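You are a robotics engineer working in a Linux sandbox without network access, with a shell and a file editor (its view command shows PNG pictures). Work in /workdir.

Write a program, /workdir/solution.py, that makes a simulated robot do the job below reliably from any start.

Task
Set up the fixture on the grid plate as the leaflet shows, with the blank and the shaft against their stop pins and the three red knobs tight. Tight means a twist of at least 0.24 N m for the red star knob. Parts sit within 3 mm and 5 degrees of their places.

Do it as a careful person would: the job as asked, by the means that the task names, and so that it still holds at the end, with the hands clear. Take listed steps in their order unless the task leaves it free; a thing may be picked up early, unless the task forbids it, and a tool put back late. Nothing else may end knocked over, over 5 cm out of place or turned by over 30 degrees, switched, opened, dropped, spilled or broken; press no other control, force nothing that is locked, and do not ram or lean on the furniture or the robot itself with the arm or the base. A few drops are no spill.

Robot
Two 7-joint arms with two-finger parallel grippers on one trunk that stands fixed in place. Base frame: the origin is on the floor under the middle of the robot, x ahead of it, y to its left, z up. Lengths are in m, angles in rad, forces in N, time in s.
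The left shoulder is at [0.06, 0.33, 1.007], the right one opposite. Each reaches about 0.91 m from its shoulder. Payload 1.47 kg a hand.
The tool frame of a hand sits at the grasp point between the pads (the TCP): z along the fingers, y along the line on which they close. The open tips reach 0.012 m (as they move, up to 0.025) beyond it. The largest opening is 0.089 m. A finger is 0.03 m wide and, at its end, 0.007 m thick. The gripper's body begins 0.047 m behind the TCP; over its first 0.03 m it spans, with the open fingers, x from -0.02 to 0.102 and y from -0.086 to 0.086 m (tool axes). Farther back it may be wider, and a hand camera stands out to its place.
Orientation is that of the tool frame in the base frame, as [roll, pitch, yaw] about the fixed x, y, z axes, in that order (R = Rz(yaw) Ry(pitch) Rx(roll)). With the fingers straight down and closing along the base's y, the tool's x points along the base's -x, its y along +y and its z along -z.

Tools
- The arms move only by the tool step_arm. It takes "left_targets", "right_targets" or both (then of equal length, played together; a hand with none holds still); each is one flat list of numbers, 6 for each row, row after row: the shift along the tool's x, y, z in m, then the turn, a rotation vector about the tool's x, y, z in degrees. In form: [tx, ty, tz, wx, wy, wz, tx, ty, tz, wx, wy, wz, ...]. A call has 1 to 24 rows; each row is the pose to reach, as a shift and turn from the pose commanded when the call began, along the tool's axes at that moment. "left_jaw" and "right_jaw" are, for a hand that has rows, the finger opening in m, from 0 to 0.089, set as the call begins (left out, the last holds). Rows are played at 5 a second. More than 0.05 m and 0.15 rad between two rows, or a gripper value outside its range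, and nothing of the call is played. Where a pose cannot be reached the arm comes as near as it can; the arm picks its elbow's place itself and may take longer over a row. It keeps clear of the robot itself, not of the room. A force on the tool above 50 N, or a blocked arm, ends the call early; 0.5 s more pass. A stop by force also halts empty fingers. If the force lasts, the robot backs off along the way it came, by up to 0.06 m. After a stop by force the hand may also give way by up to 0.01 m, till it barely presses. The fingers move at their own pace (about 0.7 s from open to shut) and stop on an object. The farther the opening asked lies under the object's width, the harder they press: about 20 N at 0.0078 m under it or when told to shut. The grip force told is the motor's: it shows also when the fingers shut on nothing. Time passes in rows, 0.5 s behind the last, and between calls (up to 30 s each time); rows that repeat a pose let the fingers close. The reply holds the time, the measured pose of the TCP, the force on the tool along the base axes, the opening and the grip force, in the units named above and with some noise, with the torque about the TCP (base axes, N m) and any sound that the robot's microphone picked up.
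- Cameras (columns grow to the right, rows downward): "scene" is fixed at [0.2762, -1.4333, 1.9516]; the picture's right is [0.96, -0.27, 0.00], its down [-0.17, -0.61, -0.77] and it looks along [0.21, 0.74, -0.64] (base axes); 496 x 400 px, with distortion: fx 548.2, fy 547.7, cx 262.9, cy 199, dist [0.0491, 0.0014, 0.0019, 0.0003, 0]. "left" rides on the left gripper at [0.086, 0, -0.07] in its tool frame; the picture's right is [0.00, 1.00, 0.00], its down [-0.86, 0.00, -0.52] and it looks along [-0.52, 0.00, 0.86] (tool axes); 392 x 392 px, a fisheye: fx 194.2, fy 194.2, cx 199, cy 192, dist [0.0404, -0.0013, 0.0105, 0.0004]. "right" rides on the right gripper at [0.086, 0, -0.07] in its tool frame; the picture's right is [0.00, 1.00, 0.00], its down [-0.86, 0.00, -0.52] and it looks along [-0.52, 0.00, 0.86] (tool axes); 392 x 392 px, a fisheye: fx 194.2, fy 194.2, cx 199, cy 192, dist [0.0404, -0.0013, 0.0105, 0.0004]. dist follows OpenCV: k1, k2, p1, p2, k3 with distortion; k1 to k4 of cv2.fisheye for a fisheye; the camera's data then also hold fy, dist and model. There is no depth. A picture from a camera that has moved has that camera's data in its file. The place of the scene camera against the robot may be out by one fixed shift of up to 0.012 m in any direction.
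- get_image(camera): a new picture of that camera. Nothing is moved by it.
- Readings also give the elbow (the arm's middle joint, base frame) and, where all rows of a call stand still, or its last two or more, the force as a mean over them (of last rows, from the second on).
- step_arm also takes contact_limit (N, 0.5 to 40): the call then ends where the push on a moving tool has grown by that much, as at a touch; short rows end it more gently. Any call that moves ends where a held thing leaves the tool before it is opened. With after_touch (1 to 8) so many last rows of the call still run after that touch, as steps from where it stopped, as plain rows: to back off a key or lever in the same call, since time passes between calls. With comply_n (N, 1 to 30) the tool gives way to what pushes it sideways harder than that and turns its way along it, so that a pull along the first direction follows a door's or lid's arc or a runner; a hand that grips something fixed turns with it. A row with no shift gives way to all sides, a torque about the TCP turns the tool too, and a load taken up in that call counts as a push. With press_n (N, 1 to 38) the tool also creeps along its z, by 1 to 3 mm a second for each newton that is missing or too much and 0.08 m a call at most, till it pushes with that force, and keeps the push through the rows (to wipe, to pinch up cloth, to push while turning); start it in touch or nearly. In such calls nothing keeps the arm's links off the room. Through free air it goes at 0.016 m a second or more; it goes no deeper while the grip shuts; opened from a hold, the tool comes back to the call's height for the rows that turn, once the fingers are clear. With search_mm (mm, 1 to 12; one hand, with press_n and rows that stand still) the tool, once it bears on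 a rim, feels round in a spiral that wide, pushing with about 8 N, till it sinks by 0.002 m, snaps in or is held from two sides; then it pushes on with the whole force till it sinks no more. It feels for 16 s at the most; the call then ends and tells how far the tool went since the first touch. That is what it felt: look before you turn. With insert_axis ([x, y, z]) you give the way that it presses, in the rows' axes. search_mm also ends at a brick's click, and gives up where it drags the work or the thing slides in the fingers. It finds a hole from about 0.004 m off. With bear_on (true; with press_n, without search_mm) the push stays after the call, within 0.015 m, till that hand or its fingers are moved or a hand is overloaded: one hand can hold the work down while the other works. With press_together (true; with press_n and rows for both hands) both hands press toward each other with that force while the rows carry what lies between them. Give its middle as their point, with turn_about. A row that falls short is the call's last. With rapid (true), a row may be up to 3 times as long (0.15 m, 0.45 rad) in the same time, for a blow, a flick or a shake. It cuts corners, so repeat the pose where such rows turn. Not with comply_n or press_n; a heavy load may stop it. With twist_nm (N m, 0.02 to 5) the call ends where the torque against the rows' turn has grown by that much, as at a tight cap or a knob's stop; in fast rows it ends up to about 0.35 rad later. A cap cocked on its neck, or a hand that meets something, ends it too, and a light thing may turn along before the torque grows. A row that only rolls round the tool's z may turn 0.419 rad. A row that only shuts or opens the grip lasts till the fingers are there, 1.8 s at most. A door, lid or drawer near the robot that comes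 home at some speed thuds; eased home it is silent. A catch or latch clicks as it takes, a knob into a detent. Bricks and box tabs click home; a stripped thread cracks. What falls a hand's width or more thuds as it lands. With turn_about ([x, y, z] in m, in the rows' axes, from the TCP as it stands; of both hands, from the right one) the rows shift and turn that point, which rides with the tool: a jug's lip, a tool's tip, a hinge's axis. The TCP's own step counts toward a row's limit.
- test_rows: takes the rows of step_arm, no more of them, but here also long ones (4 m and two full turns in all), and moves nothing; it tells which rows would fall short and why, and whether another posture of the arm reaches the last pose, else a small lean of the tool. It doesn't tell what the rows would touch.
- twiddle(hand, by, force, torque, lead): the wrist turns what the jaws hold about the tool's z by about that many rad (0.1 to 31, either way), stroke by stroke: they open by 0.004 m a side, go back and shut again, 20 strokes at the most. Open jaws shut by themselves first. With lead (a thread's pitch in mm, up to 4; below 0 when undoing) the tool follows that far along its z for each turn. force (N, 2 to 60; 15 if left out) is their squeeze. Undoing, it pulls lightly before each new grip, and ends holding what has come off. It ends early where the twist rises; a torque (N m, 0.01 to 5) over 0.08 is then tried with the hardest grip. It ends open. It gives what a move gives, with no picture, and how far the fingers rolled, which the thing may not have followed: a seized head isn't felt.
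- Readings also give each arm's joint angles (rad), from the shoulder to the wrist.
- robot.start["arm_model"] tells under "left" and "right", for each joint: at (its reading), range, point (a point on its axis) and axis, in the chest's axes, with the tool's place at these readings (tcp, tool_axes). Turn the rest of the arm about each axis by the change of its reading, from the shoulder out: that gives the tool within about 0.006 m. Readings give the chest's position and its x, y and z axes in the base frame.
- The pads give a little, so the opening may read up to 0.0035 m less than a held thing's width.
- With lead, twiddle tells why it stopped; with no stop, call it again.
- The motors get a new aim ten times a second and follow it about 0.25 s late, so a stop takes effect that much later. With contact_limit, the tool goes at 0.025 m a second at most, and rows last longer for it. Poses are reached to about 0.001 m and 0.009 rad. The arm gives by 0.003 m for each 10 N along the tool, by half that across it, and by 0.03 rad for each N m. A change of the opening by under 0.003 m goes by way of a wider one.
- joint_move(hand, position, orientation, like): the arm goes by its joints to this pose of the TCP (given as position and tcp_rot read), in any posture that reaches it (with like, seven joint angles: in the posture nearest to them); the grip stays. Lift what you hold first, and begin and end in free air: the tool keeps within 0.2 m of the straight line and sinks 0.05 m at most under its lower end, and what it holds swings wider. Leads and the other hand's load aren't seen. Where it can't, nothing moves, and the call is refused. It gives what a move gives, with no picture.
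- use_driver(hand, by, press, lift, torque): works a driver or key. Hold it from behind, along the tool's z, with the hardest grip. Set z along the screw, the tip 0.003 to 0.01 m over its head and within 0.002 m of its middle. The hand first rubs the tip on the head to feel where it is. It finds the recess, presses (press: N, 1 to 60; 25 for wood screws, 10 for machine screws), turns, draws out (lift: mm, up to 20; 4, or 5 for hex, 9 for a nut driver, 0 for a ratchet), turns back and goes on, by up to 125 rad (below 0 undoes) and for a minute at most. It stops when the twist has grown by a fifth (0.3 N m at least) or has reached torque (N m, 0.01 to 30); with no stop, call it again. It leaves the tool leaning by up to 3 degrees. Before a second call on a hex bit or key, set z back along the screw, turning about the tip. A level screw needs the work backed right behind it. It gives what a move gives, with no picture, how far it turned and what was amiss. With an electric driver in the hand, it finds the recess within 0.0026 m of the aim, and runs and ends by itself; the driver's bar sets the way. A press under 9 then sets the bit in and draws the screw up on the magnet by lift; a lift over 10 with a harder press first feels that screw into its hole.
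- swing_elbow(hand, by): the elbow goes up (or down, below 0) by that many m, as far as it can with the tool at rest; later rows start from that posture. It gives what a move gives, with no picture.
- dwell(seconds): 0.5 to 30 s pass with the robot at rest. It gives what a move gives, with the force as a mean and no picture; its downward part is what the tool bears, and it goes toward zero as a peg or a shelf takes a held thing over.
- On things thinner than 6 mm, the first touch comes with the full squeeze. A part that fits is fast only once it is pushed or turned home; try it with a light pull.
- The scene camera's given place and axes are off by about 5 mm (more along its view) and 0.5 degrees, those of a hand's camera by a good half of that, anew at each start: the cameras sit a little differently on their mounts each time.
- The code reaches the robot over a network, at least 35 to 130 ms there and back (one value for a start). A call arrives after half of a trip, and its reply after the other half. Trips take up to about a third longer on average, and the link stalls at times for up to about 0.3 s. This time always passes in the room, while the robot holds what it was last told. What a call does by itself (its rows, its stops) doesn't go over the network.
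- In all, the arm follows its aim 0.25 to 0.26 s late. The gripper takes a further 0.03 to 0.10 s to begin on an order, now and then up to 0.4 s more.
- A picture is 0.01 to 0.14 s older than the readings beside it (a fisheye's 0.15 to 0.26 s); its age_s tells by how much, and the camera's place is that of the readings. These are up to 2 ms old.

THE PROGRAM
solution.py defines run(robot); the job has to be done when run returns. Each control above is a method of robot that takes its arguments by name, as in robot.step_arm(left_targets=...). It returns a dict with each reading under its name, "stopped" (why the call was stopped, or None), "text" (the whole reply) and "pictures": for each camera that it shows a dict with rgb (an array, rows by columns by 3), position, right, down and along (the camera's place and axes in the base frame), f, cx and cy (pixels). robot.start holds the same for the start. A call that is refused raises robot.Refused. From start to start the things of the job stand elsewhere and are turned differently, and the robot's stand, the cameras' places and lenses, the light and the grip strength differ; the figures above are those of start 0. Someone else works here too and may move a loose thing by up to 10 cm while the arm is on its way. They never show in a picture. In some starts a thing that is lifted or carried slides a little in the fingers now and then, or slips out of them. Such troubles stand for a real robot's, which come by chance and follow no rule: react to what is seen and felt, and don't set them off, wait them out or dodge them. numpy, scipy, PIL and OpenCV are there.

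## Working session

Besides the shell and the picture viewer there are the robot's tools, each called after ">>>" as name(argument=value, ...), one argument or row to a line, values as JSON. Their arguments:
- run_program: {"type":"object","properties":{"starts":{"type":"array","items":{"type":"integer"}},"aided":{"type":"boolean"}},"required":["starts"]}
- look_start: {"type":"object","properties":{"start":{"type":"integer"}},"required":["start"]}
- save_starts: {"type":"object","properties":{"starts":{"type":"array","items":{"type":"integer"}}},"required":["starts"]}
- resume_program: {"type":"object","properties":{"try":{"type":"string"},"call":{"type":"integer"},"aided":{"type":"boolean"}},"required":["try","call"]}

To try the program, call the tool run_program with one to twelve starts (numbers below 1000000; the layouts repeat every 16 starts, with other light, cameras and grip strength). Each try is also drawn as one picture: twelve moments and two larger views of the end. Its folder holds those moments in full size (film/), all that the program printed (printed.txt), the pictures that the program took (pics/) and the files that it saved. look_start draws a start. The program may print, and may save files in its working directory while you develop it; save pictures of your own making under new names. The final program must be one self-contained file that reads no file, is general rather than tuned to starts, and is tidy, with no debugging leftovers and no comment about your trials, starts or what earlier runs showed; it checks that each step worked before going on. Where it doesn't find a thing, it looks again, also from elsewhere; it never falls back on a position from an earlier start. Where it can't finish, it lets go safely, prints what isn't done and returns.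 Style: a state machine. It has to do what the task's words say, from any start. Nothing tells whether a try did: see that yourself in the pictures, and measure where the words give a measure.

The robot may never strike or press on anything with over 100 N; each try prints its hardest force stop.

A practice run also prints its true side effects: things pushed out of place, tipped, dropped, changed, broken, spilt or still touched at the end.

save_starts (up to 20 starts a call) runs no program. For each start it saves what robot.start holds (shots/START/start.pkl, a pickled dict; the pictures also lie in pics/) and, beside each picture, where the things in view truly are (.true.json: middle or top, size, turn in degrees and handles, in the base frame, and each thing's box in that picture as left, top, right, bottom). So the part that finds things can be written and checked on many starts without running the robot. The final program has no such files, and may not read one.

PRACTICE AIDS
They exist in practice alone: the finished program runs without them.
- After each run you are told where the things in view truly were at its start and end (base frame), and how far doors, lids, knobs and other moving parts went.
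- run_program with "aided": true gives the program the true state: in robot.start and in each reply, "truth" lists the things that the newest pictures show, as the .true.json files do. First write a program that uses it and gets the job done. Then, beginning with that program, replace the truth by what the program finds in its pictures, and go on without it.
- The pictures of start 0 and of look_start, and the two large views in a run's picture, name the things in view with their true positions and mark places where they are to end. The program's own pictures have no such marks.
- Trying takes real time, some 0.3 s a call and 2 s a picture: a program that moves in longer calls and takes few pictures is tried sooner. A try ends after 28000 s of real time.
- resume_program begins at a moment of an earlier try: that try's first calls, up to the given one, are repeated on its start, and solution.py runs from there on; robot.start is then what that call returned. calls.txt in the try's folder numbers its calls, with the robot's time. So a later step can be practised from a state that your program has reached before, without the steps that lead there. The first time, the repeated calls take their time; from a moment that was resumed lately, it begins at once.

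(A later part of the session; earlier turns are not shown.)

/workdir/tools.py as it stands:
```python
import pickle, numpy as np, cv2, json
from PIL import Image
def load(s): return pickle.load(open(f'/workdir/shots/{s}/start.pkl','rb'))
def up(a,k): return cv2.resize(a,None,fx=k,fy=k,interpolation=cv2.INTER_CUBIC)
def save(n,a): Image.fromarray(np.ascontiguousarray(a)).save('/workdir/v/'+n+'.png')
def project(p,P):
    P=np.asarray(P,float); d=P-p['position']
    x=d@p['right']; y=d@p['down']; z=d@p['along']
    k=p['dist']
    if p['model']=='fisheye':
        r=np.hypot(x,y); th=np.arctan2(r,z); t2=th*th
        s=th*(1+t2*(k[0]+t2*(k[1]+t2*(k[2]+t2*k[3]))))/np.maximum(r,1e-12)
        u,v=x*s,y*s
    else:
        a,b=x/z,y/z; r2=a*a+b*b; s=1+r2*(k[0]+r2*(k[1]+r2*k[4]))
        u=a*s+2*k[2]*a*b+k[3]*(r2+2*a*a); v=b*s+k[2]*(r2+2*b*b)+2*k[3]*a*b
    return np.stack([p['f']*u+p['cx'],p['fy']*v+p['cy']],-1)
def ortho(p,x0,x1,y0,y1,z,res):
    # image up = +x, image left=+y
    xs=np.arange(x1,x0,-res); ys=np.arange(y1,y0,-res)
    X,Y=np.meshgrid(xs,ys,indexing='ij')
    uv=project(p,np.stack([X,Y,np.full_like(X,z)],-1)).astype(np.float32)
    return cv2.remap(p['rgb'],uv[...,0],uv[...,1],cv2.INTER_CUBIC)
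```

>>> run_program(
  starts=[0],
  aided=true,
)

```text
start 0: the program ran to its end; ended at 31 s after 35 calls; force stops 0; side effects: none; picture: runs/003_start0/film.png
truly, at the start (base frame, m): red-banded rest pad middle [0.566, 0.334, 0.76], turned -94.0 degrees; red-banded rest pad middle [0.563, 0.283, 0.76], turned -94.0 degrees; red-banded rest pad middle [0.559, 0.232, 0.76], turned -94.0 degrees; blue-banded stop pin middle [0.556, 0.181, 0.768], turned -94.0 degrees; blue-banded stop pin middle [0.553, 0.13, 0.768], turned -94.0 degrees; blue-banded stop pin middle [0.624, 0.33, 0.768], turned -94.0 degrees; blue-banded stop pin middle [0.621, 0.279, 0.768], turned -94.0 degrees; yellow-banded heel post middle [0.617, 0.228, 0.778], turned -94.0 degrees; yellow-banded heel post middle [0.614, 0.177, 0.778], turned -94.0 degrees; yellow-banded heel post middle [0.611, 0.126, 0.778], turned -94.0 degrees; black vee block middle [0.681, 0.284, 0.768], turned -94.0 degrees; black vee block middle [0.673, 0.164, 0.768], turned -94.0 degrees; square aluminium blank middle [0.86, -0.346, 0.758], turned -105.0 degrees; turned aluminium shaft middle [0.815, -0.484, 0.763], turned -65.0 degrees; steel strap clamp middle [0.59, -0.328, 0.746], turned -96.0 degrees; steel strap clamp middle [0.558, -0.233, 0.746], turned -72.0 degrees
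truly, at the end (base frame, m): red-banded rest pad middle [0.566, 0.334, 0.76], turned -94.0 degrees; red-banded rest pad middle [0.563, 0.283, 0.76], turned -94.0 degrees; red-banded rest pad middle [0.559, 0.232, 0.76], turned -94.0 degrees; blue-banded stop pin middle [0.556, 0.181, 0.768], turned -94.0 degrees; blue-banded stop pin middle [0.553, 0.13, 0.768], turned -94.0 degrees; blue-banded stop pin middle [0.624, 0.33, 0.768], turned -94.0 degrees; blue-banded stop pin middle [0.621, 0.279, 0.768], turned -94.0 degrees; yellow-banded heel post middle [0.617, 0.228, 0.778], turned -94.0 degrees; yellow-banded heel post middle [0.614, 0.177, 0.778], turned -94.0 degrees; yellow-banded heel post middle [0.611, 0.126, 0.778], turned -94.0 degrees; black vee block middle [0.681, 0.284, 0.768], turned -94.0 degrees; black vee block middle [0.673, 0.164, 0.768], turned -94.0 degrees; square aluminium blank middle [0.86, -0.346, 0.758], turned -105.0 degrees; turned aluminium shaft middle [0.815, -0.484, 0.763], turned -65.0 degrees; steel strap clamp middle [0.59, -0.328, 0.746], turned -96.0 degrees; steel strap clamp middle [0.558, -0.233, 0.746], turned -72.0 degrees
foot_top_z': [0.748, 0.788]}, {'name': 'black vee block', 'centre': [0.673, 0.164, 0.768], 'size': [0.076, 0.02, 0.04], 'yaw': -94.0, 'tilt': 0, 'foot_top_z': [0.748, 0.788]}, {'name': 'square aluminium blank', 'centre': [0.86, -0.346, 0.758], 'size': [0.056, 0.1, 0.036], 'yaw': -105.0, 'tilt': 0, 'foot_top_z': [0.74, 0.776]}, {'name': 'turned aluminium shaft', 'centre': [0.815, -0.484, 0.763], 'size': [0.03, 0.14, 0.03], 'yaw': -65.0, 'tilt': 0, 'foot_top_z': [0.748, 0.778]}, {'name': 'steel strap clamp', 'centre': [0.59, -0.328, 0.746], 'size': [0.076, 0.024, 0.012], 'yaw': -96.0, 'tilt': 0, 'foot_top_z':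 [0.74, 0.752]}, {'name': 'steel strap clamp', 'centre': [0.558, -0.233, 0.746], 'size': [0.076, 0.024, 0.012], 'yaw': -72.0, 'tilt': 0, 'foot_top_z': [0.74, 0.752]}]}
move right [ 0.7  -0.07  0.98] err [ 21.5 -11.3  -3.6] [ 0.37 -4.13 -0.25] None [0.426, 1.091, -0.323, 0.363, 0.272, 1.634, -2.826] [0.7, 0.0, -0.8] 0.0886 11.7
move right [ 0.7  -0.07  0.9 ] err [-1.  -1.6  0.6] [-0.21 -0.11  0.21] None [0.515, 0.915, -0.271, 0.894, 0.215, 1.358, -2.843] [0.2, 0.4, -0.4] 0.0886 13.0
move right [ 0.7  -0.07  0.98] err [ -0.7  -1.4 -66.3] [ -0.03 -21.22   0.34] None [0.421, 1.155, -0.223, 0.393, 0.223, 1.665, -2.81] [0.9, 0.2, 0.5] 0.0886 14.6
move right [ 0.62 -0.35  0.9 ] err [-2.2  1.9 -1.6] [ 0.21  0.23 -0.32] None [-0.368, 0.382, 0.382, 1.773, -0.161, 1.021, -3.061] [1.3, -0.4, 0.8] 0.0886 17.6
move right [ 0.6 -0.3  0.8] err [ 0.2 -0.3  0.5] [ 0.09 -0.   -0.32] None [-0.286, 0.487, 0.368, 1.937, -0.244, 0.759, -2.916] [0.1, 0.2, 0.5] 0.0886 19.6
move right [ 0.62 -0.45  0.82] err [2.  1.1 1.9] [-0.09 -0.29  0.21] None [-0.761, 0.618, 0.649, 1.763, -0.461, 0.913, -3.06] [0.6, -0.1, -0.9] 0.0886 21.8
move right [ 0.8  -0.45  0.86] err [-39.   -1.1  -9.7] [-0.32  0.17 -0.02] None [-0.469, 1.29, 1.114, 0.625, -1.044, 1.55, -3.06] [-0.5, 0.9, 0.4] 0.0886 23.7
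move left [0.62 0.24 0.93] err [-1.5  1.8  0.9] [0.02 0.   0.03] None [2.395, -0.674, -1.96, 1.66, -0.651, 1.26, -2.573] [0.2, 0.5, -0.6] 0.0889 26.5
move left [0.6  0.24 0.85] err [1.3 0.6 0.9] [0.02 0.   0.03] None [2.391, -0.717, -2.04, 1.833, -0.733, 1.068, -2.503] [-0.4, 0.4, -0.6] 0.0889 27.6
move left [0.68 0.24 0.85] err [-0.2 -0.8  0. ] [0.02 0.11 0.03] None [2.62, -0.922, -2.14, 1.429, -0.792, 1.227, -2.576] [-0.9, 0.6, 0.0] 0.0889 28.8
move left [0.68 0.05 0.9 ] err [-0.8 -1.3 -0.1] [-0.09  0.11 -0.09] None [3.067, -1.162, -1.894, 0.937, -1.052, 1.571, -2.349] [-0.9, -0.5, 0.3] 0.0889 30.7
```

```bash
cd /workdir; ls runs/003_start0 runs/003_start0/*/; cut -c1-400 runs/003_start0/printed.txt | head -60; cat runs/003_start0/calls.txt | cut -c1-200 | head; python3 -c "
from tools import *
P=pickle.load(open('runs/003_start0/pics.pkl','rb'))
save('a',np.vstack([np.hstack([up(p['rgb'][::-1,::-1],1.6) for p in P[i:i+3]]) for i in (0,3)]))
"
```

```text
runs/003_start0:
calls.txt
film
film.png
pics
pics.pkl
printed.txt
solution.py

runs/003_start0/film/:
00_0s.png
01_6s.png
02_6s.png
03_12s.png
04_12s.png
05_18s.png
06_18s.png
07_24s.png
08_24s.png
09_29s.png
10_29s.png
11_31s.png

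runs/003_start0/pics/:
000_left.json
000_left.png
000_right.json
000_right.png
000_scene.json
000_scene.png
004_right.json
004_right.png
006_right.json
006_right.png
008_right.json
008_right.png
010_right.json
010_right.png
012_right.json
012_right.png
014_right.json
014_right.png
017_right.json
017_right.png
019_right.json
019_right.png
021_right.json
021_right.png
024_right.json
024_right.png
026_right.json
026_right.png
028_right.json
028_right.png
031_right.json
031_right.png
033_left.json
033_left.png
035_left.json
035_left.png
038_left.json
038_left.png
040_left.json
040_left.png
move left [0.45 0.45 1.05] err [ 0.9 -1.3 -1. ] [0.02 0.   0.03] None [1.133, -0.691, -1.059, 2.016, -0.592, 1.52, -2.916] [0.9, -0.7, -0.6] 0.0889 2.7
t: 2.7
left_position: [0.4509, 0.4487, 1.049]
left_tcp_rot: [-3.142, 0.0, -3.141]
left_wrist_force: [0.9, -0.7, -0.6]
left_ft_torque: [0.0, 0.02, 0.02]
left_opening: 0.0889
left_grasp_force: 0.1
left_joint angles: [1.133, -0.691, -1.059, 2.016, -0.592, 1.52, -2.916]
left_elbow: [0.0312, 0.4992, 1.2487]
right_position: [0.4309, -0.1698, 1.068]
right_tcp_rot: [3.141, 0.002, -3.142]
right_wrist_force: [0.6, 0.4, 0.5]
right_ft_torque: [0.0, 0.02, 0.03]
right_opening: 0.0886
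right_grasp_force: 0.0
right_joint angles: [1.471, -0.436, -0.859, 2.005, -0.33, 1.438, -2.436]
right_elbow: [0.0934, -0.4252, 1.2882]
left joints allow a turn about the tool's z of: [0.524, -6.283]
chest position: [0.0, 0.0001, 1.0069]
chest axes: [[1.0, 0.0, 0.0], [0.0, 1.0, 0.0], [0.0, 0.0, 1.0]] dict_keys(['stopped', 'text', 't', 'left_position', 'left_tcp_rot', 'left_wrist_force', 'left_ft_torque', 'left_opening', 'left_grasp_force', 'left_joint angles', 'left_elbow', 'right_position', 'right_tcp_rot', 'right_wrist_force', 'right_ft_torque', 'right_opening', 'right_grasp_force', 'right_joint angles', 'right_elbow', "left joi
move right [ 0.88 -0.16  0.95] err [-18.9  -2.1   5. ] [-0.18  1.24 -0.12] None [0.326, 1.216, -0.469, 0.391, 0.353, 1.077, -2.967] [0.0, -1.2, 0.4] 0.0886 5.5
move right [ 0.93 -0.16  1.02] err [-68.7  -2.8 -65.1] [-0.08  1.12 -0.07] None [0.305, 1.248, -0.45, 0.326, 0.335, 1.101, -2.957] [0.1, 0.2, -0.7] 0.0886 6.4
move right [ 0.88 -0.06  0.95] err [-19.2 -99.    4.7] [-0.18  1.24 -0.12] None [0.316, 1.236, -0.45, 0.351, 0.332, 1.093, -2.953] [-0.5, 0.0, 0.4] 0.0886 7.2
move right [ 0.93 -0.06  1.02] err [-69.4 -98.1 -65. ] [-0.08  1.12  0.05] None [0.325, 1.222, -0.447, 0.379, 0.326, 1.079, -2.955] [-0.4, 0.0, -0.5] 0.0886 8.2
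move right [0.88 0.04 0.95] err [ -19.9 -195.3    5.3] [-0.08  1.01 -0.01] None [0.33, 1.218, -0.445, 0.387, 0.321, 1.073, -2.951] [-0.1, 0.5, -0.6] 0.0886 9.0
move right [0.93 0.04 1.02] err [ -69.9 -194.3  -64.7] [-0.08  1.01 -0.01] None [0.332, 1.213, -0.438, 0.394, 0.314, 1.07, -2.95] [0.6, 0.4, -0.1] 0.0886 10.1
{'stopped': None, 'text': 'taken', 'taken': '', 'truth': [{'name': 'red-banded rest pad', 'centre': [0.566, 0.334, 0.76], 'size': [0.024, 0.024, 0.024], 'yaw': -94.0, 'tilt': 0, 'foot_top_z': [0.748, 0.772]}, {'name': 'red-banded rest pad', 'centre': [0.563, 0.283, 0.76], 'size': [0.024, 0.024, 0.024], 'yaw': -94.0, 'tilt': 0, 'foot_top_z': [0.748, 0.772]}, {'name': 'red-banded rest pad', 'centre'
move right [ 0.7  -0.07  0.98] err [ 21.5 -11.3  -3.6] [ 0.37 -4.13 -0.25] None [0.426, 1.091, -0.323, 0.363, 0.272, 1.634, -2.826] [0.7, 0.0, -0.8] 0.0886 11.7
move right [ 0.7  -0.07  0.9 ] err [-1.  -1.6  0.6] [-0.21 -0.11  0.21] None [0.515, 0.915, -0.271, 0.894, 0.215, 1.358, -2.843] [0.2, 0.4, -0.4] 0.0886 13.0
move right [ 0.7  -0.07  0.98] err [ -0.7  -1.4 -66.3] [ -0.03 -21.22   0.34] None [0.421, 1.155, -0.223, 0.393, 0.223, 1.665, -2.81] [0.9, 0.2, 0.5] 0.0886 14.6
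move right [ 0.62 -0.35  0.9 ] err [-2.2  1.9 -1.6] [ 0.21  0.23 -0.32] None [-0.368, 0.382, 0.382, 1.773, -0.161, 1.021, -3.061] [1.3, -0.4, 0.8] 0.0886 17.6
move right [ 0.6 -0.3  0.8] err [ 0.2 -0.3  0.5] [ 0.09 -0.   -0.32] None [-0.286, 0.487, 0.368, 1.937, -0.244, 0.759, -2.916] [0.1, 0.2, 0.5] 0.0886 19.6
move right [ 0.62 -0.45  0.82] err [2.  1.1 1.9] [-0.09 -0.29  0.21] None [-0.761, 0.618, 0.649, 1.763, -0.461, 0.913, -3.06] [0.6, -0.1, -0.9] 0.0886 21.8
move right [ 0.8  -0.45  0.86] err [-39.   -1.1  -9.7] [-0.32  0.17 -0.02] None [-0.469, 1.29, 1.114, 0.625, -1.044, 1.55, -3.06] [-0.5, 0.9, 0.4] 0.0886 23.7
move left [0.62 0.24 0.93] err [-1.5  1.8  0.9] [0.02 0.   0.03] None [2.395, -0.674, -1.96, 1.66, -0.651, 1.26, -2.573] [0.2, 0.5, -0.6] 0.0889 26.5
move left [0.6  0.24 0.85] err [1.3 0.6 0.9] [0.02 0.   0.03] None [2.391, -0.717, -2.04, 1.833, -0.733, 1.068, -2.503] [-0.4, 0.4, -0.6] 0.0889 27.6
move left [0.68 0.24 0.85] err [-0.2 -0.8  0. ] [0.02 0.11 0.03] None [2.62, -0.922, -2.14, 1.429, -0.792, 1.227, -2.576] [-0.9, 0.6, 0.0] 0.0889 28.8
move left [0.68 0.05 0.9 ] err [-0.8 -1.3 -0.1] [-0.09  0.11 -0.09] None [3.067, -1.162, -1.894, 0.937, -1.052, 1.571, -2.349] [-0.9, -0.5, 0.3] 0.0889 30.7
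1 2.7 s step_arm
2 5.5 s step_arm
3 5.6 s get_image
4 6.4 s step_arm
5 6.4 s get_image
6 7.2 s step_arm
7 7.2 s get_image
8 8.2 s step_arm
9 8.2 s get_image
10 9.0 s step_arm
```

View /workdir/v/a.png

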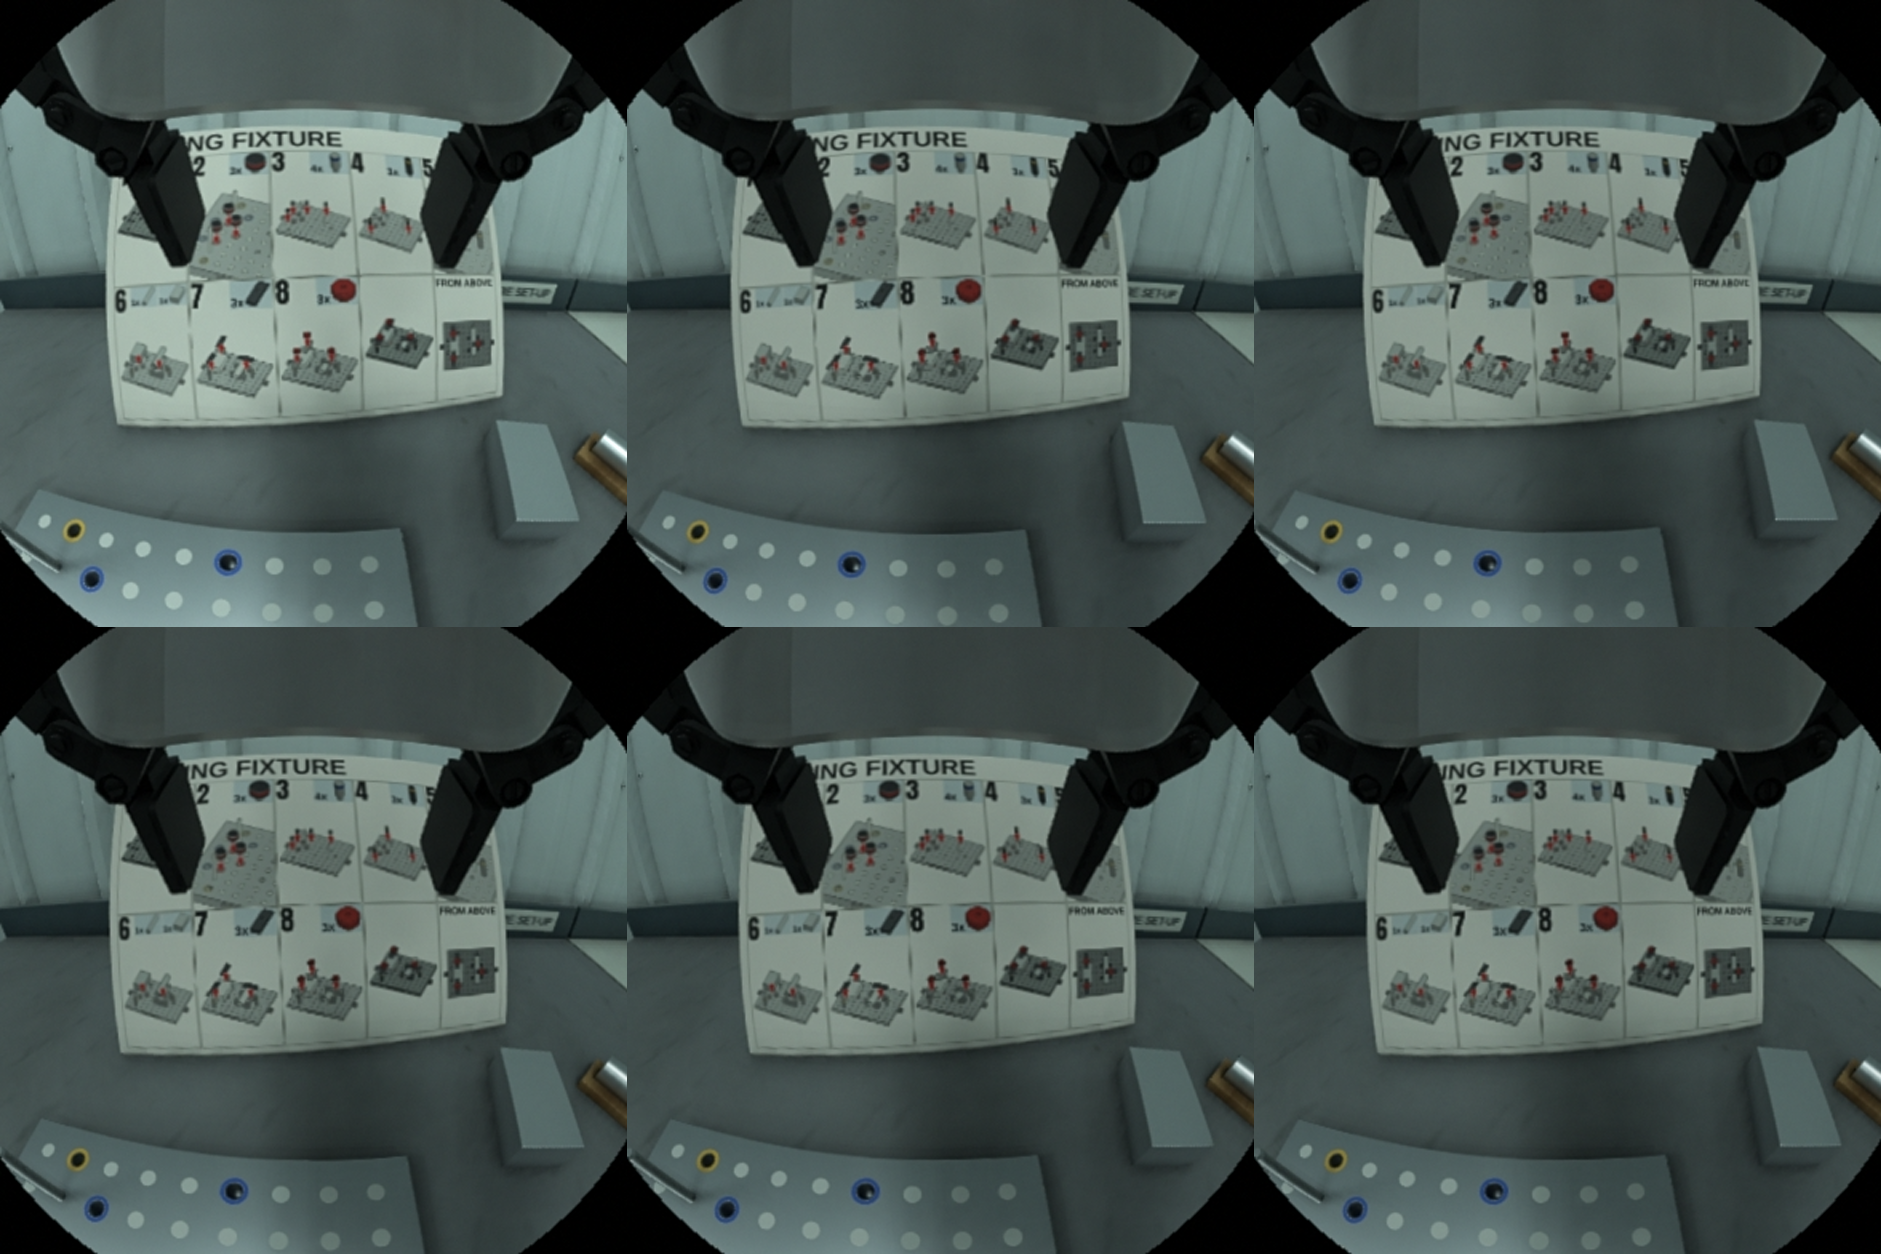

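```bash
cd /workdir; python3 -c "
from tools import *
P=pickle.load(open('runs/003_start0/pics.pkl','rb'))
print(len(P))
save('a',np.vstack([np.hstack([up(P[i]['rgb'][::-1,::-1],2.4) for i in r]) for r in ((7,16),(10,11))]))
save('b',np.vstack([np.hstack([up(P[i]['rgb'][::-1,::-1],2.4) for i in r]) for r in ((12,13),(14,15))]))
"; grep "allow" runs/003_start0/printed.txt | cut -c1-1500
```

```text
17
left joints allow a turn about the tool's z of: [0.524, -6.283]
chest axes: [[1.0, 0.0, 0.0], [0.0, 1.0, 0.0], [0.0, 0.0, 1.0]] dict_keys(['stopped', 'text', 't', 'left_position', 'left_tcp_rot', 'left_wrist_force', 'left_ft_torque', 'left_opening', 'left_grasp_force', 'left_joint angles', 'left_elbow', 'right_position', 'right_tcp_rot', 'right_wrist_force', 'right_ft_torque', 'right_opening', 'right_grasp_force', 'right_joint angles', 'right_elbow', "left joints allow a turn about the tool's z of", 'chest position', 'chest axes', 'truth', 'pictures']) dict_keys([])
```

View /workdir/v/a.png

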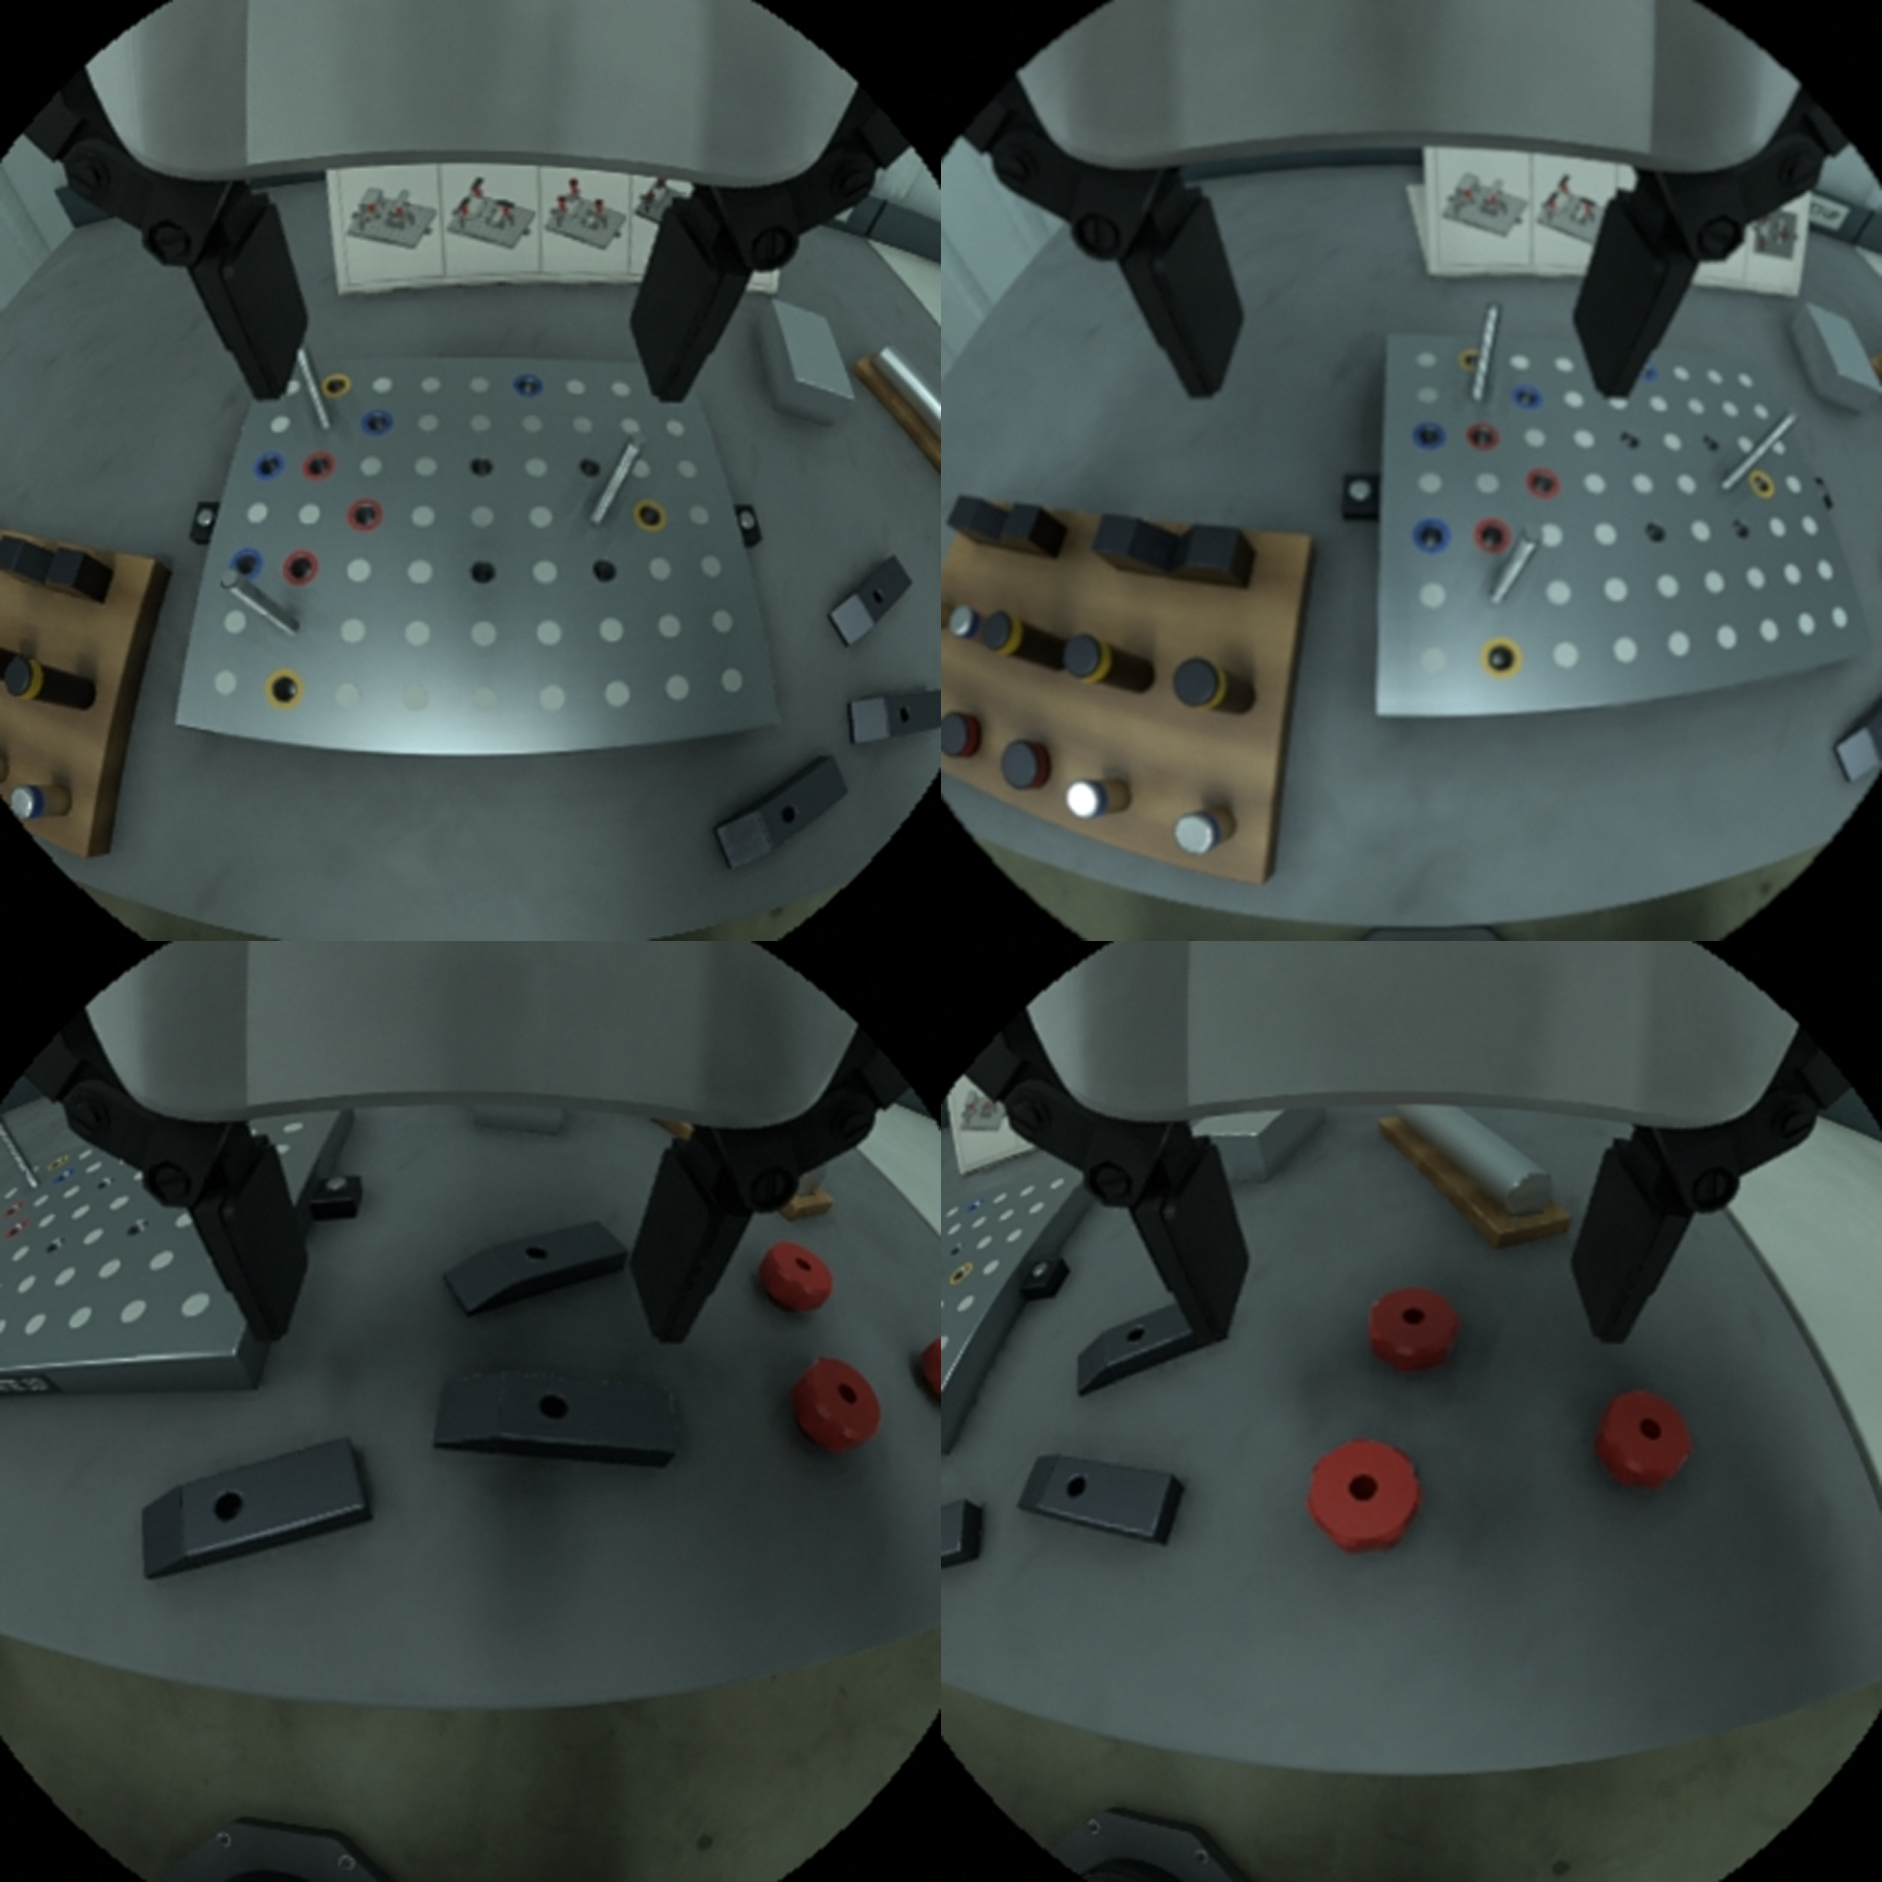

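View /workdir/v/b.png

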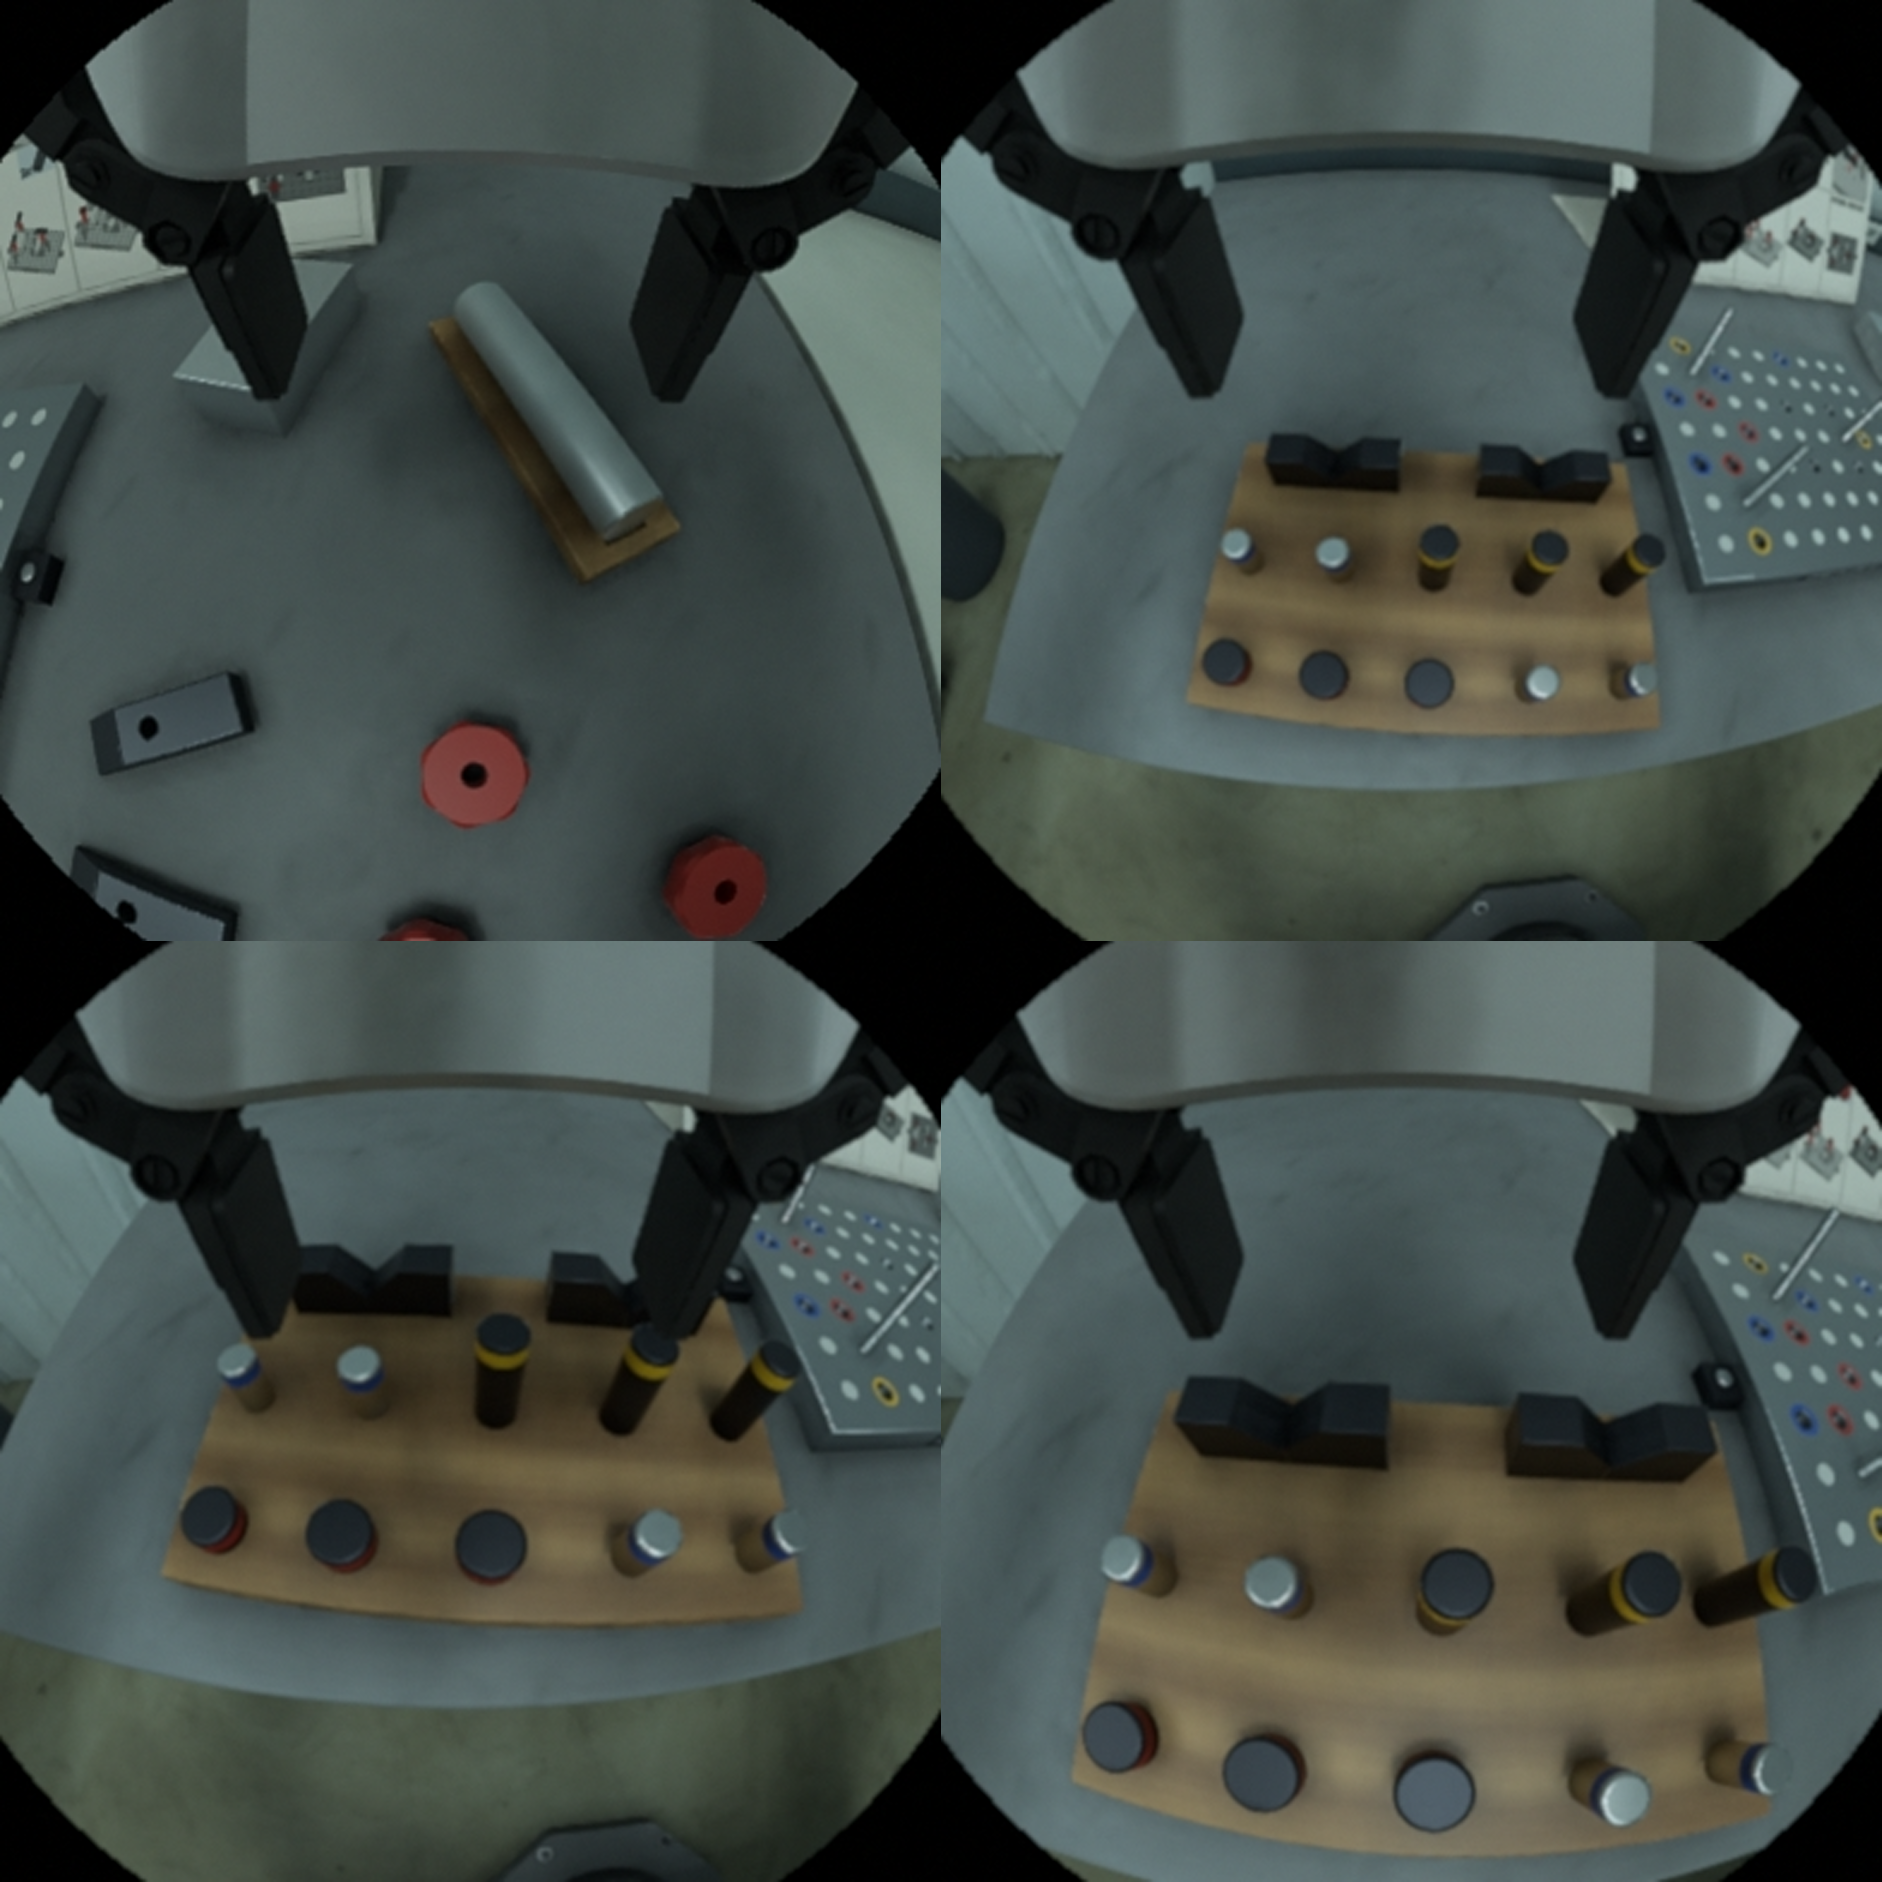

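```bash
cd /workdir; cat > kin.py <<'EOF'
import numpy as np
from scipy.spatial.transform import Rotation as Rot
def rodr(a,t):
    K=np.array([[0,-a[2],a[1]],[a[2],0,-a[0]],[-a[1],a[0],0]])
    return np.eye(3)+np.sin(t)*K+(1-np.cos(t))*K@K
class Kin:
    def __init__(s,m,chest):
        s.at=np.array(m['at']); s.lo,s.hi=np.array(m['range']).T
        s.pt=np.array(m['point'])+chest; s.ax=np.array(m['axis']); s.ax/=np.linalg.norm(s.ax,axis=1)[:,None]
        s.tcp=np.array(m['tcp'])+chest; s.R=np.array(m['tool_axes']).T
    def fk(s,q,jac=False):
        R=np.eye(3); t=np.zeros(3); P=[];A=[]
        for i in range(7):
            P.append(R@s.pt[i]+t); A.append(R@s.ax[i])
            Ri=rodr(s.ax[i],q[i]-s.at[i]); t=t+R@(s.pt[i]-Ri@s.pt[i]); R=R@Ri
        p=R@s.tcp+t; P=np.array(P); A=np.array(A)
        if jac: return p,R@s.R,np.vstack([np.cross(A,p-P).T,A.T]),P
        return p,R@s.R
    def ik(s,p,R,q,n=100):
        q=np.array(q,float)
        for k in range(n):
            a,B,J,_=s.fk(q,True)
            e=np.r_[p-a,Rot.from_matrix(R@B.T).as_rotvec()*0.3]; J[3:]*=0.3
            if np.linalg.norm(e)<1e-5: break
            dq=J.T@np.linalg.solve(J@J.T+1e-4*np.eye(6),e)
            q=np.clip(q+dq/max(1,np.abs(dq).max()/0.3),s.lo,s.hi)
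        return q,np.linalg.norm(e)
EOF
python3 -c "
from tools import *
from kin import *
P=pickle.load(open('runs/003_start0/pics.pkl','rb'))
a=[ortho(P[i],0.55,0.9,-0.3,0.1,z,0.0005) for i,z in ((7,0.76),(16,0.76))]
for im in a:
    for x in np.arange(0.55,0.9,0.05): cv2.putText(im,'%.2f'%x,(0,int((0.9-x)/0.0005)),0,0.5,(255,255,0)); cv2.line(im,(0,int((0.9-x)/0.0005)),(800,int((0.9-x)/0.0005)),(255,255,0))
    for y in np.arange(-0.3,0.1,0.05): cv2.putText(im,'%.2f'%y,(int((0.1-y)/0.0005),15),0,0.5,(255,255,0)); cv2.line(im,(int((0.1-y)/0.0005),0),(int((0.1-y)/0.0005),700),(255,255,0))
save('a',np.hstack(a))
d=load(0)
K=Kin(d['arm_model']['right'],np.array(d['chest position']))
for q4 in np.arange(-0.05,1.2,0.1):
    q=np.array([0,0,0,q4,0,0,0.]); p,R,J,Q=K.fk(q,True); print(round(q4,2),np.linalg.norm(Q[4]-Q[0]))
print(K.fk([0.515, 0.915, -0.271, 0.894, 0.215, 1.358, -2.843]))
print(K.fk([0.326, 1.216, -0.469, 0.391, 0.353, 1.077, -2.967]))
"
```

```text
-0.05 0.6326679561125834
0.05 0.6390623069639496
0.15 0.6438709286333923
0.25 0.6470815438180089
0.35 0.6486859594796827
0.45 0.6486800826214788
0.55 0.6470639282342512
0.65 0.6438416192674618
0.75 0.6390213786247324
0.85 0.6326155133312384
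0.95 0.62464039117782
1.05 0.6151164103284493
1.15 0.6040679625994548
(array([ 0.69828142, -0.07150181,  0.89940433]), array([[-0.99999824, -0.00205563, -0.00104464],
       [-0.00205089,  0.99998835, -0.00440997],
       [ 0.00105376, -0.00440854, -0.99999046]]))
(array([ 0.86106886, -0.16164365,  0.95563214]), array([[-8.76262550e-01,  6.04197273e-04,  4.81835395e-01],
       [ 5.44355962e-05,  9.99999516e-01, -1.15445248e-03],
       [-4.81835802e-01, -9.86061788e-04, -8.76261815e-01]]))
```

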